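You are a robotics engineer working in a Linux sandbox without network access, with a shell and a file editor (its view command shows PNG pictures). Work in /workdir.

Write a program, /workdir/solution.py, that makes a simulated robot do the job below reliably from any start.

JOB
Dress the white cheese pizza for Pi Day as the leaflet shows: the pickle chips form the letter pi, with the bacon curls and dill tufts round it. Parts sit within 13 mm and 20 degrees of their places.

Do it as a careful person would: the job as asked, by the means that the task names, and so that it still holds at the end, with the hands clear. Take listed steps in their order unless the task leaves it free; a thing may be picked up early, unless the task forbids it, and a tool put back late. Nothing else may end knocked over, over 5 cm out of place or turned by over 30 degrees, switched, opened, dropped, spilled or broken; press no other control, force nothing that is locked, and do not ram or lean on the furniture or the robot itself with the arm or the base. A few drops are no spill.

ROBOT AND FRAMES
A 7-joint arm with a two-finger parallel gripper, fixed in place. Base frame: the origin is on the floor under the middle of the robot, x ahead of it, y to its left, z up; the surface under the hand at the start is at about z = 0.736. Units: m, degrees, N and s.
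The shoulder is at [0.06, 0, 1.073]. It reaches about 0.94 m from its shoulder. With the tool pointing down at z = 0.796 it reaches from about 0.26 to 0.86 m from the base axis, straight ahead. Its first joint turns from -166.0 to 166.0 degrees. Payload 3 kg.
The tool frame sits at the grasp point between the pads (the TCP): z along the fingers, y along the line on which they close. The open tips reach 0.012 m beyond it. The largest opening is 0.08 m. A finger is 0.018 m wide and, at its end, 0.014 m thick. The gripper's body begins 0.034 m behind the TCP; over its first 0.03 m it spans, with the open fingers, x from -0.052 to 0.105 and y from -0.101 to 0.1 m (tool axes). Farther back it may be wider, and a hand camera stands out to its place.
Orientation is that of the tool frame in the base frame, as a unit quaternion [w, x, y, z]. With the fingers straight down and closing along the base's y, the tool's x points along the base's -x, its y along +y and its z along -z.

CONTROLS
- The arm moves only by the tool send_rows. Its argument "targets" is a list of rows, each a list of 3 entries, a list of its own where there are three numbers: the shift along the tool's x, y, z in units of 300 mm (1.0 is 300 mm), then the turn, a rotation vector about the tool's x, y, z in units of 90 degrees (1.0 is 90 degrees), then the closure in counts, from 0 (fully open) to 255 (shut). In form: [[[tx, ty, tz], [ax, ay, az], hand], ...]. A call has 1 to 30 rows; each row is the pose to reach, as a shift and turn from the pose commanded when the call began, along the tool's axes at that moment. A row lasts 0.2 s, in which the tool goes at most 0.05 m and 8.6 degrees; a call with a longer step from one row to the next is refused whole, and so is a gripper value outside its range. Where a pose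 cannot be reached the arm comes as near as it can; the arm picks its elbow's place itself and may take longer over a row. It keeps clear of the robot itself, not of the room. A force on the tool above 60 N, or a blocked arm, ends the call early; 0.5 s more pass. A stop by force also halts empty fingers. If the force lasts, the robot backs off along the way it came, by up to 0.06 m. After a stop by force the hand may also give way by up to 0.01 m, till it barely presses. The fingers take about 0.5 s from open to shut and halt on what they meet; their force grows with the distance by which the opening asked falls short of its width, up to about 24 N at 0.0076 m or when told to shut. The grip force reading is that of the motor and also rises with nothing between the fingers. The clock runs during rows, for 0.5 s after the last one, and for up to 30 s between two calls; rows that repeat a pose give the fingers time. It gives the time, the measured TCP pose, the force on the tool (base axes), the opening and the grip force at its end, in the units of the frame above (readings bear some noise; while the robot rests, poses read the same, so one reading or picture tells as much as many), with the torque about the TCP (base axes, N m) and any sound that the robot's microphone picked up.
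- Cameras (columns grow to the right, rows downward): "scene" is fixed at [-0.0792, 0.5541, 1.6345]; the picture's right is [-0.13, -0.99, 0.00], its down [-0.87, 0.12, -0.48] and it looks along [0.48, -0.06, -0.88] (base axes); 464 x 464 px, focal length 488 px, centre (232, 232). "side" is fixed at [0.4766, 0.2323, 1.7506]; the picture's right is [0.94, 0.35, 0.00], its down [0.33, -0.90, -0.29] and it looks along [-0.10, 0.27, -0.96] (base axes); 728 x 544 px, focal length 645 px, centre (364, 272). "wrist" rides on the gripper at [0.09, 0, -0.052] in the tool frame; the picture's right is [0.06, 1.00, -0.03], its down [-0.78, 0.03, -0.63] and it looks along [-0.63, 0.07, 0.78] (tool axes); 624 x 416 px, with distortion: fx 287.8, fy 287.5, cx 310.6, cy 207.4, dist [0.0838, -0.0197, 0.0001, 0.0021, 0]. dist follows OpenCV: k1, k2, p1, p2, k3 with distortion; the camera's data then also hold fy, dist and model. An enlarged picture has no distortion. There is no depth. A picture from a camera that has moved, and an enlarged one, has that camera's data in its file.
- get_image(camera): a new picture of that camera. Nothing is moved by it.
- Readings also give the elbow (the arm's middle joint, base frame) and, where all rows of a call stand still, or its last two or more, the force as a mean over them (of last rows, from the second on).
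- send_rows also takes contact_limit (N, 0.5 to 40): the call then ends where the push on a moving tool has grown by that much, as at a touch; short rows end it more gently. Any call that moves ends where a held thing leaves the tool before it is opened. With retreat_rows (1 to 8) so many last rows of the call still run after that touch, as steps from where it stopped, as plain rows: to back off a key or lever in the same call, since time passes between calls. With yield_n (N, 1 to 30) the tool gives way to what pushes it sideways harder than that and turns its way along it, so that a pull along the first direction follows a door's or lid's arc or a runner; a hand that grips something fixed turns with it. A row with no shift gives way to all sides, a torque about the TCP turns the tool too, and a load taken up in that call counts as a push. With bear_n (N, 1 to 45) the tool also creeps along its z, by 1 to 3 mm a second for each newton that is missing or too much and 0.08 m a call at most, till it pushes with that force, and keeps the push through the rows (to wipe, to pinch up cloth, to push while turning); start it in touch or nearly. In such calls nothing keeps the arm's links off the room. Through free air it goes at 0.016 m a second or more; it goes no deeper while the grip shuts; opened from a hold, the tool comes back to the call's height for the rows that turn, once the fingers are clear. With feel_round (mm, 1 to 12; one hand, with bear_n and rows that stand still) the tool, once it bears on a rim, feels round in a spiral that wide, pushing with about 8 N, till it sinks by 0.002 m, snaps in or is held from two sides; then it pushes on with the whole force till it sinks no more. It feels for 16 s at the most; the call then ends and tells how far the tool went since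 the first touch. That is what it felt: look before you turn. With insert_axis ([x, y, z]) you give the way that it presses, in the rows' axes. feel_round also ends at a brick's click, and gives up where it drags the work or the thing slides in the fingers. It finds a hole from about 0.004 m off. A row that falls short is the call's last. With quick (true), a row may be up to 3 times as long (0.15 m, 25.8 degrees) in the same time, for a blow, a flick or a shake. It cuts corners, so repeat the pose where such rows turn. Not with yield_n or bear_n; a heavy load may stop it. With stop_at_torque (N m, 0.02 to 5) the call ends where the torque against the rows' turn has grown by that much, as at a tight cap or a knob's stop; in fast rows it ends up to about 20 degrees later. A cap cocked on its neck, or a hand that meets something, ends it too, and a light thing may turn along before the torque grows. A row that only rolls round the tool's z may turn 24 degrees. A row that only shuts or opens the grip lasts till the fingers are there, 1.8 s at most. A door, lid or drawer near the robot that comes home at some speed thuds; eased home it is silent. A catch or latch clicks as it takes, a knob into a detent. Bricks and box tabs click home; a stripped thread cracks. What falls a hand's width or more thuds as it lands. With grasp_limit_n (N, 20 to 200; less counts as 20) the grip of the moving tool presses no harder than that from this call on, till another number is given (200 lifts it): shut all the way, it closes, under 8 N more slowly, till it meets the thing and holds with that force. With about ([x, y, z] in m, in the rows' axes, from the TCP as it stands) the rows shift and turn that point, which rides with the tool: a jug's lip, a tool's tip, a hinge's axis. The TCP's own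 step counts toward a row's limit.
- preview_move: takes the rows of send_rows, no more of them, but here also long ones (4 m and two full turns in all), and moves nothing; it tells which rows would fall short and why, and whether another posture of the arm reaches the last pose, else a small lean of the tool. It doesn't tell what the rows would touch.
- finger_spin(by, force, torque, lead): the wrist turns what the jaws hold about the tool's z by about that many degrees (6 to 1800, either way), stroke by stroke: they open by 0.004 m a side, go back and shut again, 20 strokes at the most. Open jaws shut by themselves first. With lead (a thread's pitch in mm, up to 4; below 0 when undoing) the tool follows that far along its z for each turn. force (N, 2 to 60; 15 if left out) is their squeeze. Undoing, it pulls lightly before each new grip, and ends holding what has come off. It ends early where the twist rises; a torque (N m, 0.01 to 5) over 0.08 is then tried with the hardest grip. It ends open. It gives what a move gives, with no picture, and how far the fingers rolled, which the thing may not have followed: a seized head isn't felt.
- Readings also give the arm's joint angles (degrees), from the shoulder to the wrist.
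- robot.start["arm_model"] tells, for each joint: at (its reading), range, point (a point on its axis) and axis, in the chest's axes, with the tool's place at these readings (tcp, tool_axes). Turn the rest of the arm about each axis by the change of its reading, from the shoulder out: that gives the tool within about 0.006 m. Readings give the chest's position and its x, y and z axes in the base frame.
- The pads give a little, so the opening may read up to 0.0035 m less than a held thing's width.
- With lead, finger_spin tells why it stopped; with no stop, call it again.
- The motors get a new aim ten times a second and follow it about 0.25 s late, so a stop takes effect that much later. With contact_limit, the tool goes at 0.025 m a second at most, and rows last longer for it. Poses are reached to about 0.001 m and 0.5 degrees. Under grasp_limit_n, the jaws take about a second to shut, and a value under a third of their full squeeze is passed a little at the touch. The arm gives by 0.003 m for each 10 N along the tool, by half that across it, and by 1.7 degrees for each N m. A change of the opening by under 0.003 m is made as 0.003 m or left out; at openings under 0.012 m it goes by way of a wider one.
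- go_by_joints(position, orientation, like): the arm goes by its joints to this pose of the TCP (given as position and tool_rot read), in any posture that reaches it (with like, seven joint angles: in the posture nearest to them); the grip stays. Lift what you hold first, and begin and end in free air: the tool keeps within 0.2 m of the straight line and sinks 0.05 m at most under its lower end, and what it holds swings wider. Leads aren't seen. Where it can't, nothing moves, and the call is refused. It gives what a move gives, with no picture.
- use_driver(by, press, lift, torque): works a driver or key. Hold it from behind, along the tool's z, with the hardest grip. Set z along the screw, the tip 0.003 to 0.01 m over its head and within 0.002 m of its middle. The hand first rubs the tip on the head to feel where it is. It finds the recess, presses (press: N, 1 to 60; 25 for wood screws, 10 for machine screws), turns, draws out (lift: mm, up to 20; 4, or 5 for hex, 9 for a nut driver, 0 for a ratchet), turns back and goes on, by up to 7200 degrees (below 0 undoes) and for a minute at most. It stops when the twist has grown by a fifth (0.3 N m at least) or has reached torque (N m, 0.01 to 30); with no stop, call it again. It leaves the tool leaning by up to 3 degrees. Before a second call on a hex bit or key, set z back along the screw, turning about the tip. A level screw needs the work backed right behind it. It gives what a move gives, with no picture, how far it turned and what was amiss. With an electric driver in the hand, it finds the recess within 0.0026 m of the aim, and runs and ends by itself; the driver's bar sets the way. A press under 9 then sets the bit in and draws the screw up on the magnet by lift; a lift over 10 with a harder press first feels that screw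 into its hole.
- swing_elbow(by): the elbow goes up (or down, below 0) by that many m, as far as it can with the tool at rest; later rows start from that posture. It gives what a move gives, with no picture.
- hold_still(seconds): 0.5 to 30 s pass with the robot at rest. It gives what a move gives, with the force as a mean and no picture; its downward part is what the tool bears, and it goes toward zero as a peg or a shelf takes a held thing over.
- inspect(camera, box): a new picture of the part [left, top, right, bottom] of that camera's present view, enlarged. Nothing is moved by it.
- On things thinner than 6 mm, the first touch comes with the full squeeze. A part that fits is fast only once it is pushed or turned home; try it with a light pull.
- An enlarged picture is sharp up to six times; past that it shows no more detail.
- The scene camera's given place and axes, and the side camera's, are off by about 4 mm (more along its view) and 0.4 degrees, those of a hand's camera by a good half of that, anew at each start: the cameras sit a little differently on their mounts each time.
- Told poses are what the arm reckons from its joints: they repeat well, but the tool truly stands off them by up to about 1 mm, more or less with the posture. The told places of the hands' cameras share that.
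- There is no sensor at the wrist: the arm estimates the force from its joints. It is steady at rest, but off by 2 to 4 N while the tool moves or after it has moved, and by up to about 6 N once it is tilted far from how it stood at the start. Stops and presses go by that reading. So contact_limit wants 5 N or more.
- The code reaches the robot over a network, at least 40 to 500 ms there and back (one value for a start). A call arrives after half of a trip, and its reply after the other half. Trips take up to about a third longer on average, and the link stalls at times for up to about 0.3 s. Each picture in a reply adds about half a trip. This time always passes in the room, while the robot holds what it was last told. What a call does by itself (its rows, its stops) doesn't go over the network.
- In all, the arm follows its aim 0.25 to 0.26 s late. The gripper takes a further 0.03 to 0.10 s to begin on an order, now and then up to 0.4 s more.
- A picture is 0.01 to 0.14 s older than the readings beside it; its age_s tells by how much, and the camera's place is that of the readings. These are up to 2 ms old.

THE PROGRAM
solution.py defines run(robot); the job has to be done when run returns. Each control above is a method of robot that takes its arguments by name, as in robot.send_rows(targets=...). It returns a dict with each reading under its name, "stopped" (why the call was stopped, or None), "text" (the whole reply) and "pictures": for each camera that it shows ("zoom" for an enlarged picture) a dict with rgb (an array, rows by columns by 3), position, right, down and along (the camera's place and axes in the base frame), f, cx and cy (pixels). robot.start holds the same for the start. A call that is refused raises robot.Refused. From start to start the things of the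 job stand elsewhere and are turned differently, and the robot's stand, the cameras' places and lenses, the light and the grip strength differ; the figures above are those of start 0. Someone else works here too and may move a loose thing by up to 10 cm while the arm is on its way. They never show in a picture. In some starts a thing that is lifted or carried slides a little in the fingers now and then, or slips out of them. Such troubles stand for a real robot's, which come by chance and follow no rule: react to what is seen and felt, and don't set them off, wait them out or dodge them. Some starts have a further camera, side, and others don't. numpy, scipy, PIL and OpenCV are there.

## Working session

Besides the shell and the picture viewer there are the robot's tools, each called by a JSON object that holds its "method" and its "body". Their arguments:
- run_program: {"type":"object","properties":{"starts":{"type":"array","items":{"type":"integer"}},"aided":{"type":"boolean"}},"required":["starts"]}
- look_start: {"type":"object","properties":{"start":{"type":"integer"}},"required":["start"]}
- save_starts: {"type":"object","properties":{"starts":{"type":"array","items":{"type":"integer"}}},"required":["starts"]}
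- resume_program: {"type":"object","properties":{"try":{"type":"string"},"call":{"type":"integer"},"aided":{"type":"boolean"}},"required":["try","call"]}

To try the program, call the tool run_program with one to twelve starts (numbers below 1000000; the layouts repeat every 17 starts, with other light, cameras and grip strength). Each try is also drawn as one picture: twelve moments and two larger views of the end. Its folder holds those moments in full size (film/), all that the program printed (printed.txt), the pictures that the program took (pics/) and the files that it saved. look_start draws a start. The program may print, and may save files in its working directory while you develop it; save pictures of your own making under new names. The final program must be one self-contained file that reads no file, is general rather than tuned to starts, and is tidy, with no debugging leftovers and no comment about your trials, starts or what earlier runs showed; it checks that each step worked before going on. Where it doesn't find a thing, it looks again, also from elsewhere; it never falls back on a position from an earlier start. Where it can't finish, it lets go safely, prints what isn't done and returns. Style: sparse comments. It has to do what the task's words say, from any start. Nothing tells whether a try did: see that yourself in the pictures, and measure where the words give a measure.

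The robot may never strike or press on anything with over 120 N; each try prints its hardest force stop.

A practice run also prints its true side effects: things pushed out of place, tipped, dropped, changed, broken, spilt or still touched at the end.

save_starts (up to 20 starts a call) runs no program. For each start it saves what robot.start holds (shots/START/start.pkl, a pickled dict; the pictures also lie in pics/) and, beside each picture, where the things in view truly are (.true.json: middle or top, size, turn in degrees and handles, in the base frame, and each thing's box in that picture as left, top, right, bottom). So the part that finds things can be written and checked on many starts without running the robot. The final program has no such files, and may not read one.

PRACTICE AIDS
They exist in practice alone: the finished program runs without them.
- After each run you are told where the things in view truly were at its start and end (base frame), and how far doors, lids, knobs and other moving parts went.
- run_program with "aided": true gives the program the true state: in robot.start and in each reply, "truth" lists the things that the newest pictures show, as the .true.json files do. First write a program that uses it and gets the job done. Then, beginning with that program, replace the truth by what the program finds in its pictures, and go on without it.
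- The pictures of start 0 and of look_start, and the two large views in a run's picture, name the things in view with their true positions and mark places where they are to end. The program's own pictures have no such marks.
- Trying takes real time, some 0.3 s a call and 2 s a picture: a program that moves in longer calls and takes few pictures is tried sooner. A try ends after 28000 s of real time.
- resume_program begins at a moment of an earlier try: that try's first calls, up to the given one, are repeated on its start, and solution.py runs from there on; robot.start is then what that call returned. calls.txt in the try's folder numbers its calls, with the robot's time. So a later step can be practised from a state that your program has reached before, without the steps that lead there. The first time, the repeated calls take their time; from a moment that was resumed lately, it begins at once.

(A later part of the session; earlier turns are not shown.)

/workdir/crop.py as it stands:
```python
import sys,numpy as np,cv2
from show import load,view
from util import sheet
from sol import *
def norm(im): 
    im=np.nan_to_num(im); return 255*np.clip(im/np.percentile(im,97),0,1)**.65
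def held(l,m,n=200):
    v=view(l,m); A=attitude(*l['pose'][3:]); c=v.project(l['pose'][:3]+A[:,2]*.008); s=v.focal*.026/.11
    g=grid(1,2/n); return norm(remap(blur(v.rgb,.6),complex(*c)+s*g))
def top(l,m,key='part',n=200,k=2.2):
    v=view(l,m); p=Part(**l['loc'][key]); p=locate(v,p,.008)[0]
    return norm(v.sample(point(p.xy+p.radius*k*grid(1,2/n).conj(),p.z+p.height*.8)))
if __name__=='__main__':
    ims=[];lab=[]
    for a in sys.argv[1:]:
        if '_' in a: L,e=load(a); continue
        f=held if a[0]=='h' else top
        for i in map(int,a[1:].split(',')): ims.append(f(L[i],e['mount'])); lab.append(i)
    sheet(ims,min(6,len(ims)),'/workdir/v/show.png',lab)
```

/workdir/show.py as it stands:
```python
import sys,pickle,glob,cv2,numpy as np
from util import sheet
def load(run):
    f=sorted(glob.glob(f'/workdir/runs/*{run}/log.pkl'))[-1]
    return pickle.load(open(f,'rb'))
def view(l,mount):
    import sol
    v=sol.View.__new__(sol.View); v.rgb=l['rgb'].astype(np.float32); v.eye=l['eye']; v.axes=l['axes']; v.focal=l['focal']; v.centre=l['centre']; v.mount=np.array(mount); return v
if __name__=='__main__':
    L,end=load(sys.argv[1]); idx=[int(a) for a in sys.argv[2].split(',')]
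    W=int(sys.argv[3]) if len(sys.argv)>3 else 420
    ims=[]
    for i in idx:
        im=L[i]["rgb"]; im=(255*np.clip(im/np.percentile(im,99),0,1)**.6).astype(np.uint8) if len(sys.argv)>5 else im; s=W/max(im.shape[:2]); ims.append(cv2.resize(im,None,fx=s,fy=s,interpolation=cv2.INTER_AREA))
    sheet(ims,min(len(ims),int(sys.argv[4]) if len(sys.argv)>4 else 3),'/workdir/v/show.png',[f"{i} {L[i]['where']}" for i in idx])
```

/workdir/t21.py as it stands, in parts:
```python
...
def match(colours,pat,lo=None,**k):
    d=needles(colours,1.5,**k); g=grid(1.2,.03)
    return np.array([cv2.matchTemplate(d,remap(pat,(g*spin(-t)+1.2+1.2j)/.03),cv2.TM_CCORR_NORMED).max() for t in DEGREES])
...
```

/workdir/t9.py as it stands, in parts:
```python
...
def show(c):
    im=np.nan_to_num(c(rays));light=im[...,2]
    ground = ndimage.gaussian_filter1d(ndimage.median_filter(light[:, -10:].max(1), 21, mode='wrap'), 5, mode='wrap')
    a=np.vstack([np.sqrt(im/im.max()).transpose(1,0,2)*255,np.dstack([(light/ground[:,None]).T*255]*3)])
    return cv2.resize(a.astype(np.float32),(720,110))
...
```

```bash
cd /workdir && python show.py 049_start67 90,91,92,106,107,222 420 3; grep -h "set_hand" runs/049_start67/trace.txt | cut -c1-90 | tail -22
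```

```text
    #171 set_hand w23.4/24.8 f2.7 F[ 0.  1. -0.] q[ 63  55  14  85 -17  43  19]  
    #178 set_hand w31.2/31.4 f0.0 F[ 2.  4. -0.] q[ 33  39  16 112 -19  32 -21]  
    #185 set_hand w23.4/24.8 f2.5 F[2. 1. 1.] q[ 68  57  14  80 -17  46  27]  
    #192 set_hand w31.2/31.4 f0.0 F[3. 3. 0.] q[ 34  51  16  88 -19  43 -25]  
    #199 set_hand w24.7/24.8 f3.2 F[2. 1. 0.] q[ 60  65  32  72 -38  53 -77]  
    #206 set_hand w31.7/31.4 f0.1 F[ 1.  1. -0.] q[ 32  47  16  95 -18  40 -27]  
    #213 set_hand w25.0/24.8 f0.9 F[ 1.  3. -0.] q[ 55  64  22  69 -25  52 -31]  
    #220 set_hand w30.9/31.4 f0.1 F[ 1.  1. -0.] q[ 37  46  16  97 -19  39 -20]  
    #244 set_hand w20.3/19.1 f15.1 F[0. 0. 1.] q[ 47  46 -19 103  24  35   3]  
    #251 set_hand w26.3/26.4 f0.0 F[-0.  2.  0.] q[ 59  53 -20  86  22  45  30]  
    #260 set_hand w20.5/19.1 f14.8 F[-0.  1.  2.] q[ 33  51  -3  89   4  40 -84]  
    #267 set_hand w26.5/26.4 f0.1 F[1. 3. 1.] q[  44   37    8  113  -10   31 -100]  
    #276 set_hand w19.5/19.1 f22.3 F[ 1.  2. -0.] q[ 33  75  -3  44   3  61 -63]  
    #284 set_hand w26.3/26.4 f0.0 F[ 1.  2. -1.] q[ 55  58  -3  73   4  50 -30]  
    #316 set_hand w19.2/19.1 f0.1 F[-1.  3.  0.] q[ 30  69   2  56   4  50 -50]  
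    #346 set_hand w19.0/18.5 f0.1 F[ 2.  1. -0.] q[ 26  70   8  55  -2  52 -56]  
    #393 set_hand w18.2/17.9 f0.0 F[ 0.  0. -1.] q[ 23  74  16  48 -10  57 -70]  
    #425 set_hand w18.2/17.9 f0.1 F[ 2.  1. -1.] q[ 32  69  -1  57   8  49 -43]  
    #455 set_hand w18.2/17.9 f0.0 F[1. 2. 1.] q[ 27  71   7  52  -2  53 -56]  
    #502 set_hand w18.2/17.9 f0.1 F[0. 0. 1.] q[ 27  69   7  57  -4  48 -30]  
    #532 set_hand w17.9/17.9 f1.6 F[-0.  0.  1.] q[ 27  68   8  59  -6  47 -21]  
    #538 set_hand w26.0/26.4 f0.1 F[ 3.  3. -0.] q[ 21  42   8 111  -6  21 -19]  
```

View /workdir/v/show.png

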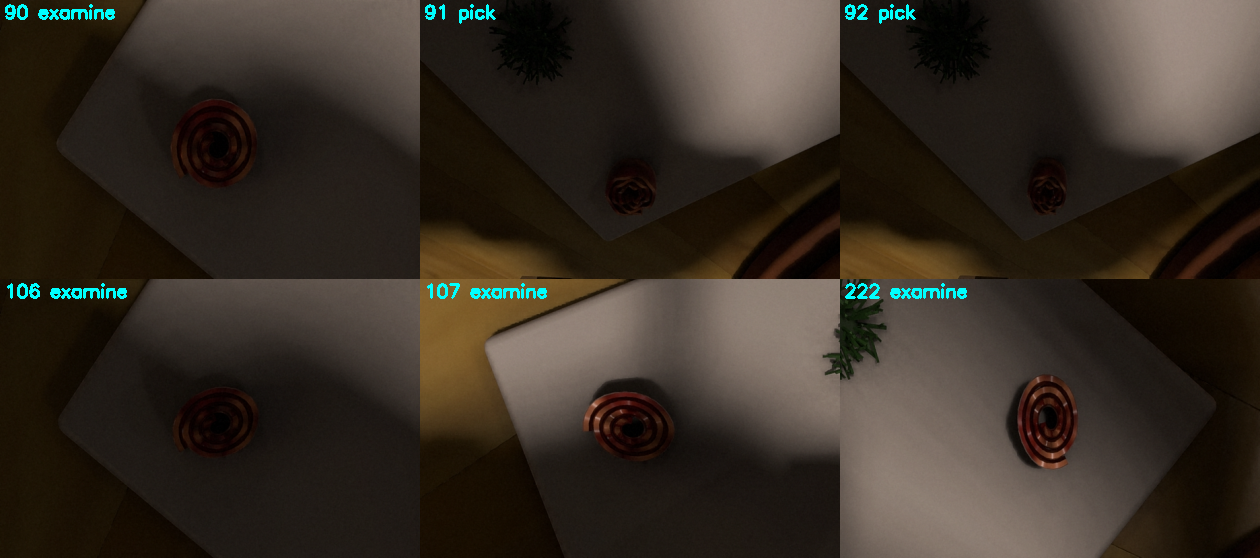

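```bash
cd /workdir && cat src/z_debug.py; cat grips.py | head -40; cat src/c_parts.py | sed -n 1,40p
```

```text
# ---- development wrapper ----
import pickle, sys, time, traceback
_run = run
_LOG = []
_F = open('trace.txt', 'w')
def _fmt(v):
    if isinstance(v, Part): return f"<{v.kind.split()[1]} {v.xy.real:.4f},{v.xy.imag:.4f} z{v.z:.4f} t{None if v.turn is None else round(float(v.turn))}>"
    if isinstance(v, Way): return f'{_fmt(v.goal)} c{v.cost:.1f} y{v.pick_yaw:.0f}>{v.place_yaw:.0f} tilt{v.tilt} drop{v.drop*1e3:.0f}'
    if isinstance(v, Pizza): return f"<pizza {v.xy.real:.4f},{v.xy.imag:.4f} z{v.z:.4f} R{v.radius:.4f} t{v.turn}>"
    if isinstance(v, View): return f"V{getattr(v, 'n', '')}"
    if isinstance(v, (tuple, list)): return '(' + ' '.join(map(_fmt, v[:5])) + ')'
    if isinstance(v, (float, complex, np.number, np.ndarray)): return np.array2string(np.round(v, 4), suppress_small=True)
    if isinstance(v, (Job, Arm)): return ''
    return str(v)[:40]
def _say(*a): print(*a, file=_F, flush=True)
def _trace(owner, name, enter=False):
    f = getattr(owner, name)
    def g(*a, **k):
        s = ' '.join(map(_fmt, a))
        if enter: _say(f"> {name} {s} @{a[0].arm.reply['clock']:.0f}s")
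        r = f(*a, **k)
        _say(f'  {name} {"" if enter else s} -> {_fmt(r)}' + (f' {_fmt(a[0].pizza)}' if name.startswith('measure') else '') + (f' parts {[sum(p.kind == q for p in a[0].parts) for q in KINDS]} unknown {sum(p.turn is None for p in a[0].parts)} boards {len(a[0].boards)} mount {_fmt(a[0].arm.mount)}' if name == 'survey' else ''))
        return r
    setattr(owner, name, g)
for _n in ('carry', 'examine', 'review', 'put_back', 'let_go', 'settle'): _trace(Job, _n, True)
for _n in ('find_pizza', 'measure_pizza', 'measure_cheese', 'survey', 'pick', 'lower', 'pizza_stayed', 'in_hand', 'is_free', 'spot_is_free'):
    if hasattr(Job, _n): _trace(Job, _n)
_trace(Arm, 'touch')
_look = Arm.look
def _look2(self, points=None):
    v = _look(self, points); v.n = len(_LOG)
    fr = sys._getframe(1)
    while fr.f_code.co_name.startswith('look'): fr = fr.f_back
    loc = {k: dict(vars(x)) for k, x in fr.f_locals.items() if isinstance(x, Part)}
    _LOG.append(dict(where=fr.f_code.co_name, rgb=v.rgb.astype(np.uint8), eye=v.eye, axes=v.axes, focal=v.focal, centre=v.centre, pose=self.pose, hand=self.hand, loc=loc, truth=self.robot.truth, held=bool(_JOB[0].held), width=self.reply['width'], force=self.reply['grip_force']))
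    return v
Arm.look = _look2
_locate = locate
def locate(view, part, reach):
    r = _locate(view, part, reach); w = sys._getframe(1).f_code.co_name
    if w not in ('sight', 'fit_mount', 'turn_of', '<genexpr>'): _say(f'    locate[{w}] V{view.n} fit {r[1]:.2f} off {(r[0].xy - part.xy) * 1e3:.1f}')
    return r
_te = Plan.turn_evidence
def _te2(self, kind, colours):
    r = _te(self, kind, colours)
    if kind == TUFT: _say(f'    fringe {r[0].max():.2f}@{r[0].argmax()}/{r[1].max():.2f}')
    return r
Plan.turn_evidence = _te2
_ne = needle_evidence
def needle_evidence(a, b):
    r = _ne(a, b); _say(f'    n{r.max():.2f}@{r.argmax()}'); return r
_JOB = []
_init = Job.__init__
def _init2(self, robot):
    _JOB.append(self); _init(self, robot)
Job.__init__ = _init2
class _Robot:
    def __init__(self, robot):
        self.r = robot; self.start = robot.start; self.Refused = robot.Refused; self.truth = None; self.n = 0
    def __getattr__(self, name):
        def call(**k):
            self.n += 1
            try: r = getattr(self.r, name)(**k)
            except self.Refused as e:
                _say('    REFUSED', name, e); raise
            if 'truth' in r and r.get('pictures'): self.truth = r['truth']
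            if name in ('send_rows', 'go_by_joints'):
                who = sys._getframe(2).f_code.co_name
                odd = [l for l in r['text'].split('\n') if l.split(':')[0] not in ('clock', 'position', 'tool_rot', 'contact_force', 'mean force', 'torque', 'width', 'grip_force', 'joint angles', 'elbow', 'chest position', 'chest axes', "joints allow a turn about the tool's z of")]
                if r['stopped'] or odd or who == 'set_hand' or name != 'send_rows' or np.linalg.norm(r['contact_force']) > 8:
                    _say(f"    #{self.n} {who} w{r['width']*1e3:.1f}/{80*(1-_JOB[0].arm.hand/255):.1f} f{r['grip_force']} F{np.round(r['contact_force'])} q{np.round(r['joint angles']).astype(int)}", 'ODD' * bool(odd), str(odd)[:150] * bool(odd))
            return r
        return call
def run(robot):
    t0 = time.time()
    try: _run(_Robot(robot))
    finally:
        j = _JOB[0]
        end = dict(mount=j.arm.mount, board_z=j.board_z, pizza=vars(j.pizza), parts=[vars(p) for p in j.parts], places=[vars(j.place(d)) for d in j.steps], boards=[vars(b) for b in j.boards])
        if 'truth' in robot.start: end['truth'] = robot.get_image(camera='scene')['truth']; end['truth0'] = robot.start['truth']
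        pickle.dump((_LOG, end), open('log.pkl', 'wb'))
        _say(f'real {time.time() - t0:.0f}s cpu {time.process_time():.0f}s')
import sys,glob,re,numpy as np
from show import load
for r in sys.argv[2:]:
  for f in sorted(glob.glob(f'/workdir/runs/{r}*/trace.txt')):
    out=[];cur=None;R=None
    for l in open(f):
        m=re.search(r'measure_pizza.* R([\d.]+)',l); R=float(m[1]) if m else R
        m=re.match(r'> carry\s+<(\w+) \S+ \S+ t(\S+)> .* y(-?\d+)>',l)
        if m: cur=(m[1],'?' if m[2]=='None' else (int(m[3])-int(m[2]))%180)
        m=re.match(r'\s+#\d+ set_hand w(\S+)/(\S+) f(\S+)',l)
        if m and cur:
            if cur[0]==sys.argv[1]: out.append(f"d{cur[1]}:{float(m[1])-float(m[2]):.1f}/{m[3]}"+'L'*('left the' in l)); a=m[2]
            cur=None
    print(f.split('/')[-2][4:],R,a if out else '',*out[:14])


@dataclass(eq=False)
class Part:
    """A topping, or the place for one; z is the surface under it."""
    kind: str
    xy: complex
    z: float
    radius: float
    turn: float = None
    moves: int = 0

    @property
    def height(self):
        return self.radius * HEIGHT_PER_RADIUS[self.kind]

    @property
    def middle(self):
        return point(self.xy, self.z + self.height * np.mean(WALL[self.kind]))


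CONTRAST = {CHIP: (-.5, -1.7, 1), CURL: (-.5, 1.5, 0), TUFT: (-1, -1, 0)}
SOFTNESS = {CHIP: .0007, CURL: .0009, TUFT: .002}
RIDGES_PER_RADIUS, COILS_PER_RADIUS, COIL_ENDS_APART = 2.3, 4.15, 108
SURE, LIKELY, FAINT = .55, .4, .33
WALL = {CHIP: (.22, .78), CURL: (.1, .9), TUFT: (.1, .45)}


def likeness(view, part, half, step):
    """Spots round a part, and how well its outline fits at each (up to 1)."""
    spots = part.xy + grid(half + .025, step)
    shade = np.tensordot(CONTRAST[part.kind], tones(view.sample(point(spots, part.middle[2]))), 1)
    sigma = max(SOFTNESS[part.kind] / step, 1)
    slope = np.nan_to_num(gradient(smooth(shade, sigma))) * sigma
    slope /= abs(slope) + .05
    normals = spin(DEGREES)
    rise = np.ptp(WALL[part.kind]) * part.height / 2
    shift = rise * view.slant(point(part.xy + part.radius * normals, part.middle[2]))
    outline = (part.radius * normals + shift * np.sign((shift / normals).real)) / step
    size = round(.025 / step)
```

```bash
cd /workdir && cat > t47.py <<'E'
import sys,glob,re,numpy as np
rows=[]
for f in sorted(glob.glob('/workdir/runs/0*/trace.txt')):
    cur=None;R=None
    for l in open(f):
        m=re.search(r'measure_pizza.* R([\d.]+)',l); R=float(m[1]) if m else R
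        m=re.match(r'> carry\s+<(\w+) \S+ \S+ t(\S+)> .* y(-?\d+)>\S+ tilt(\S+)',l)
        if m: cur=(m[1],np.nan if m[2]=='None' else (int(m[3])-int(m[2]))%180, int(m[4]))
        m=re.match(r'\s+#\d+ set_hand w(\S+)/(\S+) f(\S+)',l)
        if m and cur:
            if cur[0]==sys.argv[1]: rows.append((f.split('/')[-2],R,cur[1],cur[2],float(m[1]),float(m[2]),float(m[3])))
            cur=None
import pickle; pickle.dump(rows,open(f'g_{sys.argv[1]}.pkl','wb'))
print(len(rows))
import cv2
im=np.full((900,1300,3),255,np.uint8)
for r in rows:
    if np.isnan(r[2]): continue
    x=int(50+r[2]*3.3); cv2.circle(im,(x,int(430-r[6]*14)),3,(200,0,0) if r[3]==0 else (0,0,200),-1)
    cv2.circle(im,(x,int(880-(r[4]-r[5]+2)*80)),3,(200,0,0) if r[3]==0 else (0,0,200),-1)
    cv2.circle(im,(int(850+(r[4]-r[5])*120),int(430-r[6]*14)),3,(0,120,0),-1)
for a in range(0,181,30): cv2.putText(im,str(a),(40+int(a*3.3),450),0,.5,(0,0,0))
for a in range(0,31,5): cv2.putText(im,str(a),(5,435-a*14),0,.5,(0,0,0))
for a in range(-2,4): cv2.putText(im,str(a),(5,885-(a+2)*80),0,.5,(0,0,0)); cv2.putText(im,str(a),(845+a*120,450),0,.5,(0,0,0))
cv2.imwrite('v/show.png',im)
for r in sorted(rows,key=lambda r:-r[6])[:25]: print(r)
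print(np.percentile([r[6] for r in rows],[0,5,10,25,50,75,90,95,100]))
E
python t47.py curl
```

```text
142
('033_start40', 0.1571, 17, 0, 21.6, 21.6, 53.6)
('033_start40', 0.1571, 19, 0, 16.7, 21.3, 31.0)
('041_start44', 0.154, 121, -23, 21.7, 19.5, 22.9)
('041_start44', 0.154, 65, 0, 21.3, 19.5, 22.5)
('049_start67', 0.1491, 87, 0, 19.5, 19.1, 22.3)
('041_start44', 0.154, 16, 0, 21.3, 19.5, 20.2)
('041_start44', 0.154, 1, 0, 21.3, 19.5, 20.1)
('044_start61', 0.1534, 22, 0, 21.8, 19.8, 18.2)
('041_start46', 0.1388, 153, 0, 19.4, 17.6, 18.1)
('040_start40', 0.1571, 173, 0, 21.9, 20.1, 17.9)
('044_start61', 0.1534, 69, 0, 21.8, 19.8, 17.9)
('044_start61', 0.1534, 1, 0, 22.1, 19.8, 17.9)
('044_start61', 0.1534, 117, -23, 21.8, 19.8, 17.5)
('041_start42', 0.1393, 75, 0, 19.7, 17.9, 17.0)
('041_start42', 0.1393, 108, 0, 19.8, 17.9, 16.9)
('040_start40', 0.1571, 118, 0, 22.3, 20.1, 16.4)
('040_start40', 0.1571, 16, 0, 21.8, 20.1, 16.1)
('033_start35', 0.1433, 177, 0, 20.1, 17.9, 16.0)
('040_start41', 0.1474, 1, 0, 21.0, 18.8, 15.6)
('033_start35', 0.1433, 75, 0, 17.1, 17.9, 15.3)
('041_start42', 0.1393, 169, 0, 19.8, 17.9, 15.2)
('049_start67', 0.1491, 9, 0, 20.3, 19.1, 15.1)
('049_start67', 0.1491, 166, 0, 20.5, 19.1, 14.8)
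('041_start46', 0.1388, 99, 0, 19.6, 17.6, 14.6)
('041_start47', 0.1552, 117, 0, 22.0, 19.8, 14.5)
[ 0.     0.1    4.15   7.    10.55  13.475 16.85  18.195 53.6  ]
```

View /workdir/v/show.png

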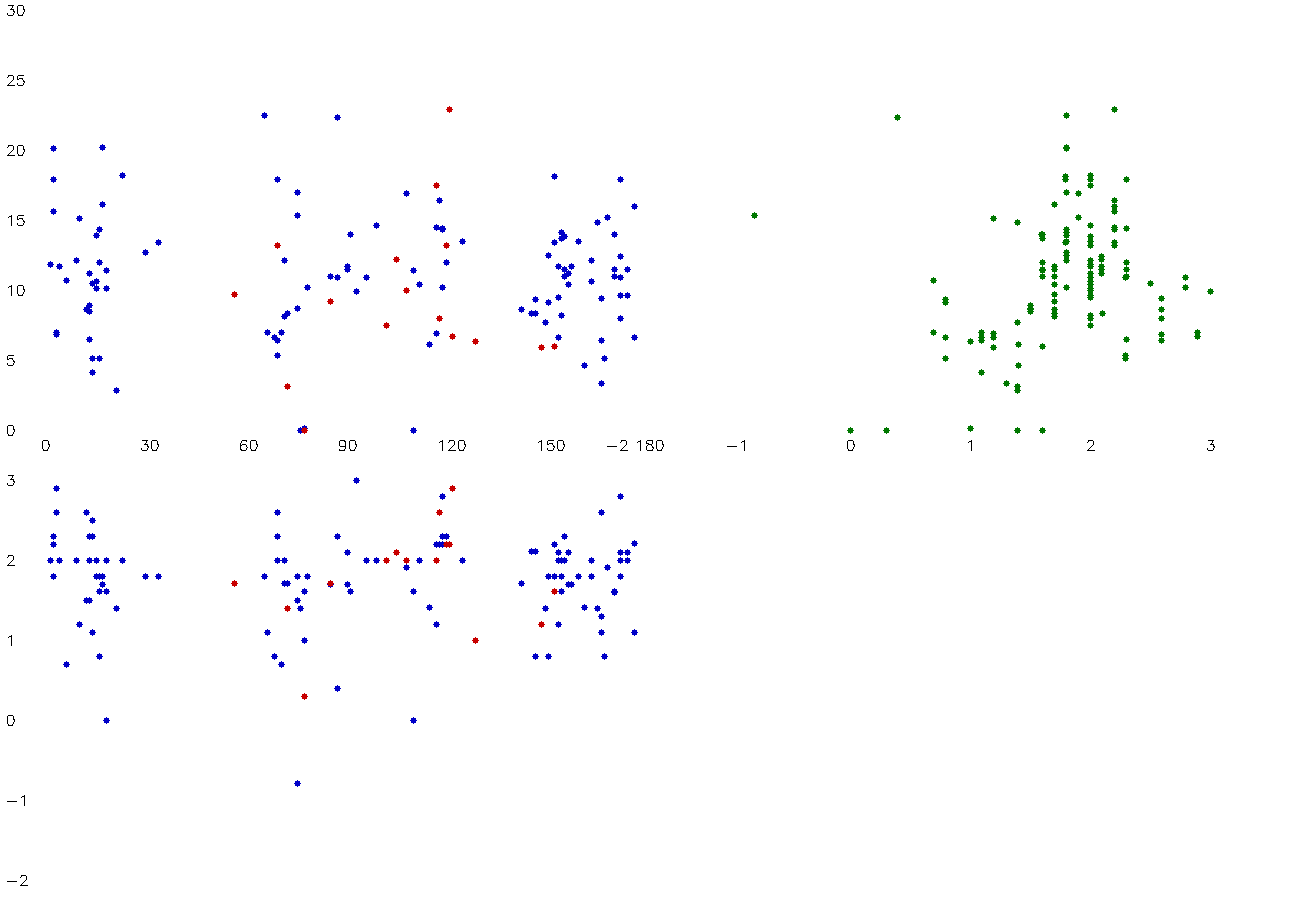

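```bash
cd /workdir && python t47.py tuft | (head -8; tail -1); cp v/show.png v/a.png; python t47.py chip | (head -14; tail -1); python - <<'E'
import cv2,numpy as np
a=cv2.imread('/workdir/v/a.png');b=cv2.imread('/workdir/v/show.png')
cv2.imwrite('/workdir/v/show.png',np.vstack([a[:460],b[:460]]))
E
python tr.py 033_start35 | grep curl | cut -c1-200; python tr.py 033_start40 | grep "C curl" | cut -c1-200; cat runs/033_start35/printed.txt runs/033_start40/printed.txt; grep -n "set_hand\|GRIP_PER" runs/033_start40/solution.py | head
```

```text
161
('041_start43', 0.1371, 41, 0, 19.8, 18.2, 23.9)
('041_start44', 0.154, 47, 0, 22.4, 20.1, 22.3)
('041_start44', 0.154, 46, -28, 22.0, 20.1, 22.0)
('041_start46', 0.1388, 47, 0, 19.7, 18.2, 20.3)
('041_start46', 0.1388, 47, 0, 20.1, 18.2, 20.0)
('041_start46', 0.1388, 40, 0, 19.7, 18.2, 19.9)
('044_start61', 0.1534, 46, 0, 22.1, 20.4, 19.9)
503
('049_start67', 0.1491, 134, 0, 24.4, 22.0, 27.4)
('044_start61', 0.1534, 134, 0, 25.2, 23.2, 18.9)
('042_start47', 0.1552, 47, 0, 25.3, 22.9, 18.6)
('042_start43', 0.1377, 136, 0, 22.8, 20.4, 15.9)
('044_start64', 0.1546, 135, 0, 25.4, 22.9, 15.8)
('042_start47', 0.1552, 135, 0, 25.3, 22.9, 15.7)
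('049_start65', 0.1388, 134, 0, 23.2, 20.4, 14.9)
('042_start19', 0.1456, 134, 0, 23.9, 21.6, 14.2)
('049_start64', 0.1546, 135, 0, 25.7, 22.9, 14.1)
('044_start60', 0.1377, 44, 0, 22.9, 21.0, 13.2)
('044_start60', 0.1377, 136, 0, 22.7, 21.0, 12.8)
('049_start60', 0.1377, 136, 0, 22.7, 21.0, 12.5)
('040_start41', 0.1474, 132, 0, 24.3, 24.8, 12.3)
examine  <curl .597,.250 tNone> @482s V83:.86/1
C curl .597,.249 t332 > .434,.431 c2.0 y167>99 @486s V84:.84/3 f5.1 V85:.05/12 V87:.82/0
examine  <curl .636,.250 tNone> @512s V88:.85/2
C curl .637,.248 t299 > .543,.499 c0.3 y49>14 @515s V89:.85/2 #269set_hand:LEFT V90:.72/2 PICK-NO CARRY-NO
examine  <curl .435,.430 t264> @555s V99:.86/0
examine  <curl .635,.250 tNone> @559s V100:.76/3 V101:.77/1 V102:.77/0
C curl .637,.249 t125 > .544,.498 c0.9 y21>160 @570s V103:.75/1 V104:.74/1 PICK-NO CARRY-NO
examine  <curl .435,.430 t264> @611s V113:.86/0
examine  <curl .637,.249 tNone> @615s V114:.77/2 V115:.78/0 V116:.77/0
C curl .637,.248 t120 > .543,.498 c0.9 y17>161 @626s V117:.75/1 V118:.75/0 PICK-NO CARRY-NO
examine  <curl .435,.430 t264> @666s V127:.86/0
examine  <curl .637,.249 tNone> @670s V128:.77/2 V129:.77/0 V130:.77/1 V131:.78/0
C curl .638,.249 t136 > .543,.498 c0.8 y33>161 @685s V132:.73/2 V133:.73/0 PICK-NO CARRY-NO
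examine  <curl .435,.430 t264> @725s V142:.86/0
examine  <curl .637,.249 tNone> @729s V143:.77/2 V144:.77/0 V145:.77/1
C curl .637,.248 t130 > .544,.498 c0.8 y25>159 @740s V146:.73/1 #384set_hand:LEFT f15.4 V147:.11/8 V149:.69/1
examine  <curl .705,.317 tNone> @771s V150:.87/2 V151:.86/0
C curl .703,.316 t167 > .436,.578 c0.7 y-16>81 @777s V152:.85/1 f16.0 V153:.19/12 V155:.74/1
examine  <curl .435,.430 t264> @832s V164:.86/1
examine  <curl .545,.498 t264> @837s V165:.69/1 V166:.66/1 V167:.66/1
examine  <curl .435,.577 t264> @847s V168:.84/1
examine  <curl .435,.430 t264> @912s V181:.86/0
examine  <curl .545,.498 t272> @917s V182:.69/1 V183:.66/0 V184:.66/1
examine  <curl .435,.577 t264> @926s V185:.84/2
examine  <curl .435,.430 t264> @989s V197:.86/0
examine  <curl .545,.498 t266> @993s V198:.69/2 V199:.66/0 V200:.67/1
examine  <curl .435,.577 t264> @1003s V201:.84/2
examine  <curl .435,.430 t265> @1068s V213:.86/0
examine  <curl .545,.498 t268> @1072s V214:.68/2 V215:.66/0 V216:.67/1
examine  <curl .435,.577 t265> @1081s V217:.84/2
examine  <curl .435,.430 t265> @1144s V229:.86/1
examine  <curl .545,.499 t266> @1148s V230:.69/1 V231:.66/0 V232:.67/1
examine  <curl .435,.577 t264> @1157s V233:.84/2
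examine  <curl .435,.430 t264> @1219s V245:.87/0
examine  <curl .546,.498 t271> @1223s V246:.69/1 V247:.65/0 V248:.67/1
examine  <curl .435,.577 t265> @1233s V249:.84/2
examine  <curl .435,.430 t265> @1296s V261:.86/1
examine  <curl .546,.499 t268> @1300s V262:.69/1 V263:.66/0 V264:.67/1
examine  <curl .435,.577 t265> @1310s V265:.84/1
examine  <curl .435,.430 t265> @1417s V290:.86/0
examine  <curl .545,.499 t275> @1421s V291:.66/2 V292:.66/0 V293:.67/1
examine  <curl .435,.577 t264> @1431s V294:.84/2
examine  <curl .435,.430 t264> @1504s V316:.87/0
examine  <curl .545,.499 t267> @1508s V317:.64/2 V318:.66/1 V319:.67/1
examine  <curl .435,.577 t265> @1517s V320:.84/2
examine  <curl .435,.430 t264> @1560s V337:.86/0
examine  <curl .545,.499 t269> @1565s V338:.65/2 V339:.65/1 V340:.66/1
examine  <curl .435,.577 t265> @1574s V341:.84/2
examine  <curl .435,.430 t265> @1623s V358:.87/1
examine  <curl .545,.499 t273> @1627s V359:.67/1 V360:.65/1 V361:.67/1
examine  <curl .435,.577 t264> @1636s V362:.84/2
examine  <curl .435,.430 t264> @1683s V379:.87/0
examine  <curl .545,.498 t268> @1687s V380:.66/1 V381:.66/1 V382:.67/1
examine  <curl .435,.577 t264> @1697s V383:.84/2
examine  <curl .435,.430 t264> @1742s V400:.87/0
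examine  <curl .545,.499 t269> @1747s V401:.66/1 V402:.66/1 V403:.67/1
examine  <curl .435,.577 t265> @1756s V404:.84/2
examine  <curl .435,.430 t264> @1802s V421:.87/0
examine  <curl .545,.498 t271> @1807s V422:.68/2 V423:.66/1 V424:.67/1
examine  <curl .435,.577 t265> @1816s V425:.84/2
examine  <curl .435,.430 t264> @1862s V442:.86/0
examine  <curl .545,.499 t271> @1866s V443:.66/1 V444:.66/1 V445:.67/1
examine  <curl .435,.577 t265> @1876s V446:.84/2
examine  <curl .435,.430 t265> @1922s V463:.87/0
examine  <curl .545,.498 t271> @1926s V464:.67/1 V465:.66/1 V466:.67/1
examine  <curl .435,.577 t265> @1936s V467:.84/2
examine  <curl .435,.430 t264> @1982s V484:.87/0
examine  <curl .545,.498 t271> @1986s V485:.67/1 V486:.65/1 V487:.67/0
examine  <curl .435,.577 t265> @1996s V488:.84/2
examine  <curl .435,.430 t265> @2042s V505:.86/1
examine  <curl .545,.498 t268> @2046s V506:.66/1 V507:.66/1 V508:.67/1
examine  <curl .435,.577 t265> @2056s V509:.84/1
examine  <curl .435,.430 t264> @2102s V526:.86/1
examine  <curl .545,.498 t272> @2106s V527:.66/1 V528:.66/1 V529:.67/1
examine  <curl .435,.577 t264> @2116s V530:.84/2
examine  <curl .435,.430 t264> @2162s V547:.86/0
examine  <curl .545,.499 t269> @2167s V548:.67/1 V549:.65/1 V550:.67/1
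examine  <curl .435,.577 t265> @2176s V551:.84/2
examine  <curl .435,.430 t264> @2223s V568:.86/0
examine  <curl .545,.498 t269> @2227s V569:.66/1 V570:.66/1 V571:.67/1
examine  <curl .435,.577 t265> @2236s V572:.84/1
examine  <curl .435,.430 t264> @2283s V589:.86/1
examine  <curl .545,.499 t267> @2287s V590:.65/1 V591:.65/1 V592:.67/1
examine  <curl .435,.577 t264> @2297s V593:.84/2
examine  <curl .435,.430 t264> @2343s V610:.86/0
examine  <curl .545,.499 t267> @2347s V611:.67/1 V612:.66/1 V613:.67/1
examine  <curl .435,.577 t264> @2357s V614:.84/2
C curl .608,.147 t348 > .617,.340 c1.2 y5>-34 @467s V94:.86/1 #270set_hand:LEFT V95:.71/1 PICK-NO CARRY-NO
C curl .609,.148 t262 > .617,.340 c1.1 y101>148 @514s V107:.74/2 #297set_hand:LEFT V108:.57/3 PICK-NO CARRY-NO
C curl .671,.199 t219 > .618,.340 c1.2 y56>146 @563s V124:.85/1 f11.4 V125:.07/12 #334feel:TOUCH #336feel:TOUCH h.80/0
C curl .688,.252 t290 > .505,.455 c0.1 y88>107 @594s V129:.75/1 f11.7 V130:.05/10 h.74/1
Stopped, as some parts could not be put right. Not done: 1 x dill tuft.
Stopped, as some parts could not be put right. Not done: 1 x bacon curl, 3 x dill tuft.
657:    def set_hand(self, *strokes):
704:GRIP_PER_RADIUS = {CHIP: 1.87, CURL: 1.85, TUFT: 1.68}
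721:    return part.radius * GRIP_PER_RADIUS[part.kind] / 2 + FINGER_THICKNESS
1131:        shut = closure(part.radius * GRIP_PER_RADIUS[part.kind] - self.squeeze[part.kind])
1145:        self.arm.set_hand(shut - 26, shut - 13, shut)
1157:        self.arm.set_hand(self.arm.hand - 19)
1273:                self.arm.set_hand(self.arm.hand - 19)
1353:                if r['stopped'] or odd or who == 'set_hand' or name != 'send_rows' or np.linalg.norm(r['contact_force']) > 8:
```

View /workdir/v/show.png

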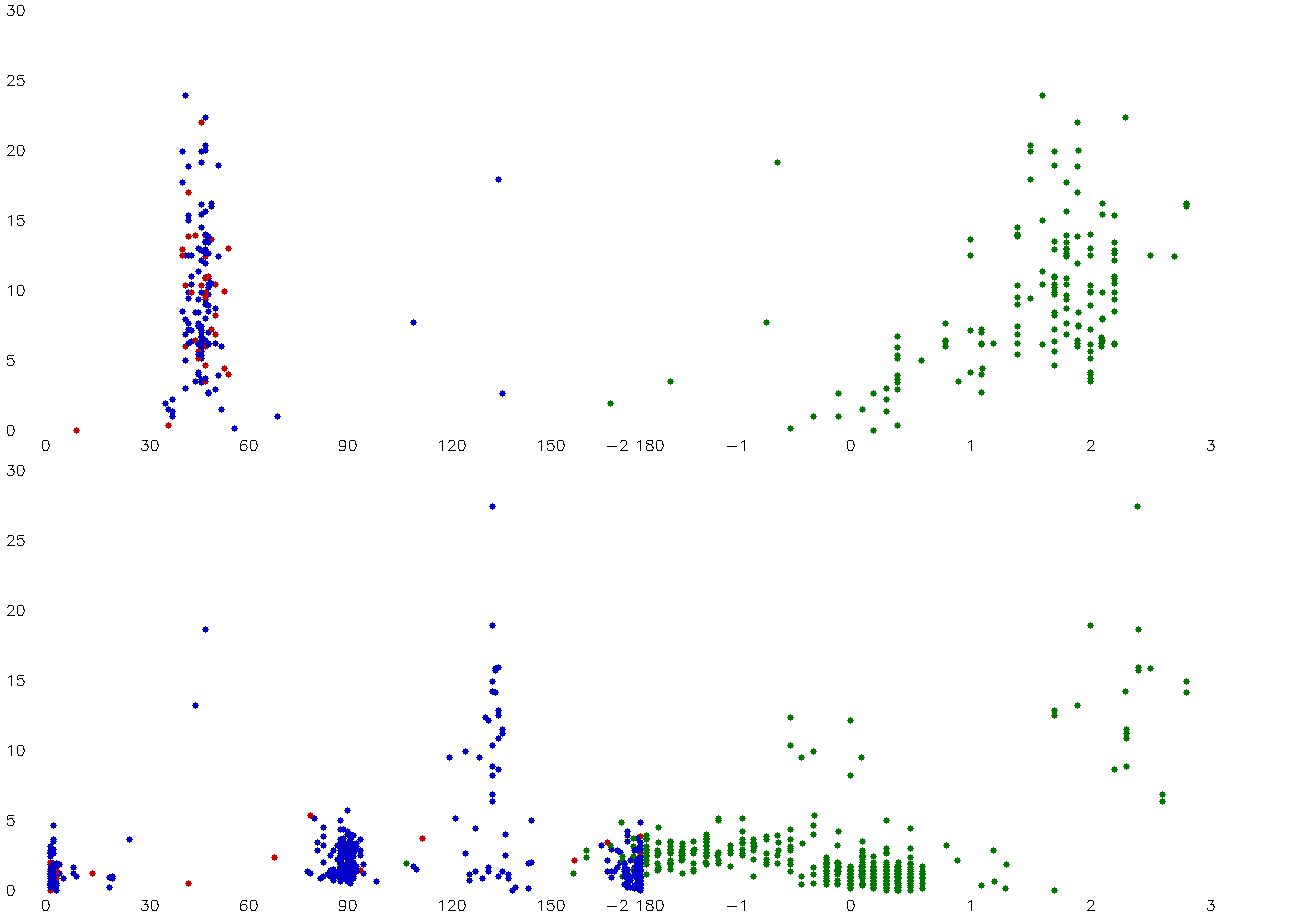

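```bash
cd /workdir && cat notes.py | head -60; echo ----; cat xf.py; echo ----; cat x6.py; echo ---; cat xb.py; ls runs | tr '\n' ' '
```

```text
import sys,glob,numpy as np
from show import load,view
from crop import top
from util import sheet
ims=[];lab=[]
for f in sorted(glob.glob(f'runs/{sys.argv[1]}*/log.pkl')):
    r=f.split('/')[1]; L,e=load(r)
    for i,l in enumerate(L):
        if 'note' in l: ims.append(top(l,e['mount'],n=int(sys.argv[2]),k=1.5)); lab.append(f"{r[-2:]} {i}")
sheet(ims,min(len(ims),1400//int(sys.argv[2])),'v/show.png',lab)
----
# xf.py body.py : experiment from a fresh start
import sys,os
os.system('python build.py; python build.py debug')
s=open('solution.py').read()+'''
def _run(robot):
    j = Job(robot); j.prepare(); body(j, robot); j.let_go()
'''+open(sys.argv[1]).read()
open('solution.py','w').write(s)
----
def topview(j, part):
    a = j.arm; a.hand = 0
    yaw = float(np.clip(a.pose[3], bearing(part.xy) + 45, bearing(part.xy) + 175))
    a.go(a.facing(part.middle, part.middle + .17 * UP, yaw, 14))
    v = a.look_round(part.xy, part.z, .036); _LOG[-1]['note'] = 1
    seen, fit = locate(v, part, .014); part.xy = seen.xy
    top = lambda s, xy=seen.xy: v.sample(point(xy + part.radius * s, part.z + .5 * part.height))
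    if not j.plan.first_tuft: return j.plan.turn(TUFT, [top]), 0
    fits = needle_evidence(top, j.plan.first_tuft)
    return (float(fits.argmax()) if fits.max() > .33 and fit > .65 else None), fits.max()
def gp(part, yaw, tilt, var):
    at = grasp_pose(part, yaw, tilt)
    if tilt: at[:3] += point(np.sign(tilt) * var * .001 * spin(yaw))
    else: at[2] -= var * .001
    return at
def body(j, robot):
    a = j.arm; rng = np.random.default_rng(int(j.pizza.radius * 1e7)); n = 0
    out = spin(bearing(j.pizza.xy))
    for part, home in zip(sorted((p for p in j.parts if p.kind == TUFT), key=lambda p: abs(p.xy)), j.pizza.xy + out * np.array([-.02 + .035j, -.02 - .035j, .035])):
        j.examine(part)
        j.carry(part, j.best_way(part, [(replace(part, xy=home, z=j.pizza.z, turn=None), 0, 0)]))
        while part.turn is not None and n < 45:
            n += 1
            d = rng.uniform(36, 54); tilt = int(rng.choice([0, 0, -23, -28, 13])); h = float(rng.choice([.0015, .005, .007])); var = float(rng.choice([0, 2.5]))
            yaws = [y for y in part.turn + d + 180 * np.arange(-3, 3) if -60 < y - bearing(home) < 190]
            yaw = float(rng.choice(yaws)); half = int(round((yaw - part.turn - d) / 180)) % 2
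            if tilt > 0 and j.headroom(grasp_pose(part, yaw, tilt), []) < 0: tilt = 0
            a.hand = closure(2 * part.radius + .008)
            a.go(j.hover_pose(gp(part, yaw, tilt, var))); top = part.xy
            part.xy = locate(j.look_down(part), part, .012)[0].xy
            j.lower(gp(part, yaw, tilt, var)); a.set_hand(1.6 * part.radius); w, f = a.reply['width'] / part.radius, a.reply['grip_force']
            j.lift(); f2 = a.reply['grip_force']
            to = float(np.clip(yaw + rng.uniform(-25, 25), bearing(home) - 60, bearing(home) + 190))
            at = gp(replace(part, xy=home, z=part.z + h), to, tilt, var)
            a.go(j.hover_pose(at)); j.lower(at); a.set_hand(2 * part.radius + .004); j.lift()
            expect = part.turn + to - yaw; part.xy = home
            part.turn, fit = topview(j, part)
            e = (part.xy - home) * spin(-to + 180 * half) * 1e3
            _say('X', len(_LOG) - 1, f'{d:.0f}', half, tilt, var, h * 1e3, f'{w:.2f}', f, f2, f'{e.real:.1f} {e.imag:.1f}', 999 if part.turn is None else f'{wrap(part.turn - expect):.0f}', f'{fit:.2f}')
---
# xb.py RUN body.py : experiment = program + debug wrapper + restored state + body(job, robot)
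import sys,os,numpy as np
from show import load
os.system('python build.py debug')
L,e=load(sys.argv[1]); p=e['pizza']
s=open('solution.py').read()+f'''
def restore(robot):
    r0 = dict(robot.hold_still(seconds=.5)); r0['pictures'] = robot.get_image(camera='wrist')['pictures']; robot.start = r0
    j = Job(robot); j.arm.mount[:] = {list(map(float,e['mount']))}; j.board_z = {float(e['board_z'])}
    j.pizza = Pizza({complex(p['xy'])}, {float(p['z'])}, {float(p['radius'])}, {float(p['turn'])})
    j.arm.rise(.9); j.read_leaflet(); j.measure_pizza(); j.survey(); j.steps = j.sequence(list(KINDS))
    return j
def _run(robot): body(restore(robot), robot)
'''+open(sys.argv[2]).read()
open('solution.py','w').write(s)
002_start0 003_start23 006_start0 006_start1 006_start10 007_start0 007_start1 007_start2 007_start3 008_start10 009_start10 010_start13 010_start8 011_start13 012_start17 012_start18 012_start19 012_start20 012_start21 012_start22 012_start23 012_start24 012_start25 012_start26 012_start27 012_start28 013_start29 013_start30 013_start31 013_start32 013_start33 014_start33 015_start33 016_start33 017_start33 018_start33 019_start33 020_start33 021_start33 022_start33 023_start33 024_start33 025_start33 026_start33 027_start33 028_start33 029_start33 030_start33 031_start33 032_start19 032_start33 033_start34 033_start35 033_start37 033_start38 033_start39 033_start40 034_start40 035_start40 036_start40 037_start40 038_start33 039_start40 040_start35 040_start40 040_start41 041_start42 041_start43 041_start44 041_start45 041_start46 041_start47 041_start48 041_start49 041_start50 042_start10 042_start19 042_start43 042_start47 042_start48 042_start9 043_start10 044_start10 044_start48 044_start57 044_start60 044_start61 044_start64 045_start57 045_start60 045_start64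 046_start57 046_start60 046_start64 047_start64 048_start64 049_start60 049_start64 049_start65 049_start66 049_start67 049_start69 
```

```bash
cd /workdir && for f in x1.py x2.py x3.py x3a.py x4.py x5.py; do echo "--- $f"; head -30 $f; done; for r in 034 035 036 037 038 039; do for d in runs/${r}_*; do echo "== $d"; head -c 900 $d/printed.txt; done; done 2>/dev/null | head -150
```

```text
--- x1.py
def body(j, robot):
    arm = j.arm
    for kind, ds in ((CHIP, (0, 45, 90, 135)), (CURL, (15, 60, 105, 150)), (TUFT, (47, 47, 40, 55))):
        parts = sorted((p for p in j.parts if p.kind == kind), key=lambda p: abs(p.xy))
        for k, d in enumerate(ds):
            part = parts[k % 2]
            if part.turn is None or kind == TUFT: j.examine(part)
            yaw = bearing(part.xy) + 30 + wrap((part.turn or 0) + d - bearing(part.xy) - 30, 180)
            h = closure(part.radius * {CHIP: 2.03, CURL: 2.12, TUFT: 1.92}[kind])
            arm.hand = h - 22
            at = grasp_pose(part, yaw, 0); arm.go(j.hover_pose(at))
            part.xy = locate(j.look_down(part, at)[0], part, .012)[0].xy
            at = grasp_pose(part, yaw, 0); arm.go(backed(at, .013), step=.01)
            if arm.feel(at, .003): return
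            out = []; t0 = arm.reply['clock']
            for h in range(h, h + 14):
                arm.set_hand(h - 12, h)
                out.append(f"{80*(1-h/255)/part.radius/1e3:.2f}:{arm.reply['width']*1e3-80*(1-h/255):.1f}/{arm.reply['grip_force']}".replace('0.', '.'))
                if arm.reply['grip_force'] > 3.3: break
            _say('X', kind[-4:], d, part.turn, *out[-7:], f"V{j.look_down(part, at)[0].n}")
            arm.set_hand(h - 20); arm.go(j.hover_pose(at), step=.01)
--- x2.py
def body(j, robot):
    arm = j.arm
    part = sorted((p for p in j.parts if p.kind == CURL), key=lambda p: abs(p.xy))[0]
    j.examine(part)
    yaw = bearing(part.xy) + 30 + wrap(part.turn + 20 - bearing(part.xy) - 30, 180)
    arm.hand = 150
    at = grasp_pose(part, yaw, 0); arm.go(j.hover_pose(at))
    part.xy = locate(j.look_down(part, at)[0], part, .012)[0].xy
    at = grasp_pose(part, yaw, 0); arm.go(backed(at, .013), step=.01)
    if arm.feel(at, .003): return
    _say('X ready at call', robot.n)
    def rows(hs):
        r = robot.r.send_rows(targets=[[[0, 0, 0], [0, 0, 0], int(h)] for h in hs]); return r
    for stroke in (12, 30):
        for h in (182, 184, 185, 186, 187, 188, 190, 193):
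            out = []
            for k in range(6):
                rows([h - stroke] * 2); r = rows([h] * (1 if k < 3 else 4))
                s = f"{r['width']*1e3:.1f}/{r['grip_force']:.0f}" + 'L' * bool(r['stopped'])
                r2 = robot.r.hold_still(seconds=.6)
                out.append(s + (f">{r2['grip_force']:.0f}" if abs(r2['grip_force'] - r['grip_force']) > 2 else ''))
            _say('X', stroke, f'{80*(1-h/255):.1f}', *out)
    rows([150] * 3)
--- x3.py
def tr(robot, xy):
    T = robot.r.inspect(camera='wrist', box=[300, 200, 340, 240])['truth']
    return min(T, key=lambda t: abs(complex(*t['centre'][:2]) - xy))
def body(j, robot):
    arm = j.arm
    for kind, ratio, ds in TRIALS:
        parts = sorted((p for p in j.parts if p.kind == kind), key=lambda p: abs(p.xy))[:4 if kind == CHIP else 2]
        out = []
        for k, d in enumerate(ds):
            part = parts[k % len(parts)]
            if part.turn is None and not j.examine(part): out.append('gone'); continue
            if kind != TUFT: part.turn = tr(robot, part.xy)['yaw'] if abs(level(arm.pose) - part.xy) < .15 else part.turn
            if part.turn is None: out.append('unclear'); continue
            yaw = bearing(part.xy) + 30 + wrap(part.turn + d - bearing(part.xy) - 30, 180)
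            arm.hand = closure(2 * part.radius + .008)
            at = grasp_pose(part, yaw, 0); arm.go(j.hover_pose(at))
            part.xy = locate(j.look_down(part, at)[0], part, .014)[0].xy
            at = grasp_pose(part, yaw, 0); arm.go(backed(at, .013), step=.015)
            if arm.feel(at, .004): arm.go(j.hover_pose(at)); out.append('touch'); continue
            arm.set_hand(closure(ratio * part.radius))
            s = f"d{d}:{arm.reply['width']*1e3-80*(1-arm.hand/255):.1f}/{arm.reply['grip_force']:.0f}"
            arm.go(j.hover_pose(at), step=.01); arm.go(j.hover_pose(at) + [-.04, -.04, 0, 25, 0]); arm.go(j.hover_pose(at))
            s += f">{arm.reply['grip_force']:.0f}"
            if kind != TUFT: s += f" T{tr(robot, part.xy)['tilt']:.0f}"
            arm.go(backed(at, .013), step=.015); arm.feel(backed(at, .0015), .004)
            arm.set_hand(closure(2 * part.radius + .004)); arm.go(j.hover_pose(at), step=.012)
            xy, turn = part.xy, part.turn
            if kind == TUFT: j.examine(part)
            else: t = tr(robot, part.xy); part.turn = t['yaw']; part.xy = complex(*t['centre'][:2])
            out.append(s + f" {abs(part.xy - xy)*1e3:.0f}mm{999 if part.turn is None else wrap(part.turn - turn, SYMMETRY[kind]):+.0f}")
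--- x3a.py
def tr(robot, xy):
    T = robot.r.inspect(camera='wrist', box=[300, 200, 340, 240])['truth']
    return min(T, key=lambda t: abs(complex(*t['centre'][:2]) - xy))
def body(j, robot):
    arm = j.arm
    for kind, ratio, ds in TRIALS:
        parts = sorted((p for p in j.parts if p.kind == kind), key=lambda p: abs(p.xy))[:4 if kind == CHIP else 2]
        out = []
        for k, d in enumerate(ds):
            part = parts[k % len(parts)]
            if part.turn is None and not j.examine(part): out.append('gone'); continue
            if kind != TUFT: part.turn = tr(robot, part.xy)['yaw'] if abs(level(arm.pose) - part.xy) < .15 else part.turn
            if part.turn is None: out.append('unclear'); continue
            yaw = bearing(part.xy) + 30 + wrap(part.turn + d - bearing(part.xy) - 30, 180)
            arm.hand = closure(2 * part.radius + .008)
            at = grasp_pose(part, yaw, 0); arm.go(j.hover_pose(at))
            part.xy = locate(j.look_down(part, at)[0], part, .014)[0].xy
            at = grasp_pose(part, yaw, 0); arm.go(backed(at, .013), step=.015)
            if arm.feel(at, .004): arm.go(j.hover_pose(at)); out.append('touch'); continue
            arm.set_hand(closure(ratio * part.radius))
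            s = f"d{d}:{arm.reply['width']*1e3-80*(1-arm.hand/255):.1f}/{arm.reply['grip_force']:.0f}"
            arm.go(j.hover_pose(at), step=.01); arm.go(j.hover_pose(at) + [-.04, -.04, 0, 25, 0]); arm.go(j.hover_pose(at))
            s += f">{arm.reply['grip_force']:.0f}"
            if kind != TUFT: s += f" T{tr(robot, part.xy)['tilt']:.0f}"
            arm.go(backed(at, .013), step=.015); arm.feel(backed(at, .0015), .004)
            arm.set_hand(closure(2 * part.radius + .004)); arm.go(j.hover_pose(at), step=.012)
            xy, turn = part.xy, part.turn
            if kind == TUFT: j.examine(part)
            else: t = tr(robot, part.xy); part.turn = t['yaw']; part.xy = complex(*t['centre'][:2])
            out.append(s + f" {abs(part.xy - xy)*1e3:.0f}mm{999 if part.turn is None else wrap(part.turn - turn, SYMMETRY[kind]):+.0f}")
--- x4.py
def body(j, robot):
    a = j.arm
    for xy, yaw, z, tilts in ((.63+.2j, 170, j.board_z-.009, (0, -18, -28, -38, 18)), (.868+.235j, 200, j.board_z, (-28,))):
        for tilt in tilts:
            a.hand = closure(.033)
            at = pose(xy, z + .012*np.cos(np.radians(tilt)) + .009*abs(np.sin(np.radians(tilt))), yaw, tilt)
            a.go(backed(at, .07)); a.go(backed(at, .012), step=.012)
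            met = a.feel(backed(at, -.006), .0008)
            print(xy, tilt, met, np.round((a.pose-at)*[1e3,1e3,1e3,1,1],1), a.reply['contact_force'], a.reply['torque'], reach_left(at))
            a.rise(z+.09)
--- x5.py
def topview(j, part, note):
    a = j.arm; a.hand = 0
    for _ in range(3):
        a.go(a.facing(part.middle, part.middle + .17 * UP, bearing(part.xy) + 90, 14))
        v = a.look_round(part.xy, part.z, .06); seen, fit = locate(v, part, .045)
        off = abs(seen.xy - part.xy); part.xy = seen.xy
        if off < .015: break
    v = a.look_round(part.xy, part.z, .036); _LOG[-1]['note'] = note
    part.xy = locate(v, part, .005)[0].xy
    return fit
def body(j, robot):
    a = j.arm; rng = np.random.default_rng(int(j.pizza.radius * 1e6))
    part = min((p for p in j.parts if p.kind == TUFT), key=lambda p: abs(p.xy))
    j.examine(part); home = j.pizza.xy - .02 * spin(bearing(j.pizza.xy))
    j.carry(part, j.best_way(part, [(replace(part, xy=home, z=j.pizza.z, turn=None), 0, 0)]))
    TIP_GAP[TUFT] = .0015
    for k in range(30):
        t1, t2, h = ((0, 0, .025), (-30, 15, .01), (15, -38, .02))[k % 3]
        yaw = bearing(home) + rng.uniform(0, 180)
        if j.headroom(grasp_pose(part, yaw, t1), []) < 0: t1 = t1 * .7
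        a.hand = closure(2 * part.radius + .014); at = grasp_pose(part, yaw, t1)
        a.go(j.hover_pose(at)); short = j.lower(at); ws = []
        for w in range(4):
            a.set_hand(1.6 * part.radius - .0032 * w); ws.append(f"{a.reply['width']/part.radius:.2f}/{a.reply['grip_force']}")
            if a.reply['grip_force'] > 1: break
        j.lift(); ws.append(f"{a.reply['grip_force']}")
        if a.reply['grip_force'] > .6:
            part.xy = home
            at = grasp_pose(replace(part, z=part.z + h), yaw, t2)
            a.go(j.hover_pose(at)); a.go(at, step=.012); a.set_hand(2 * part.radius + .014); j.lift()
== runs/034_start40
== runs/035_start40
== runs/036_start40
== runs/037_start40
== runs/038_start33
== runs/039_start40
```

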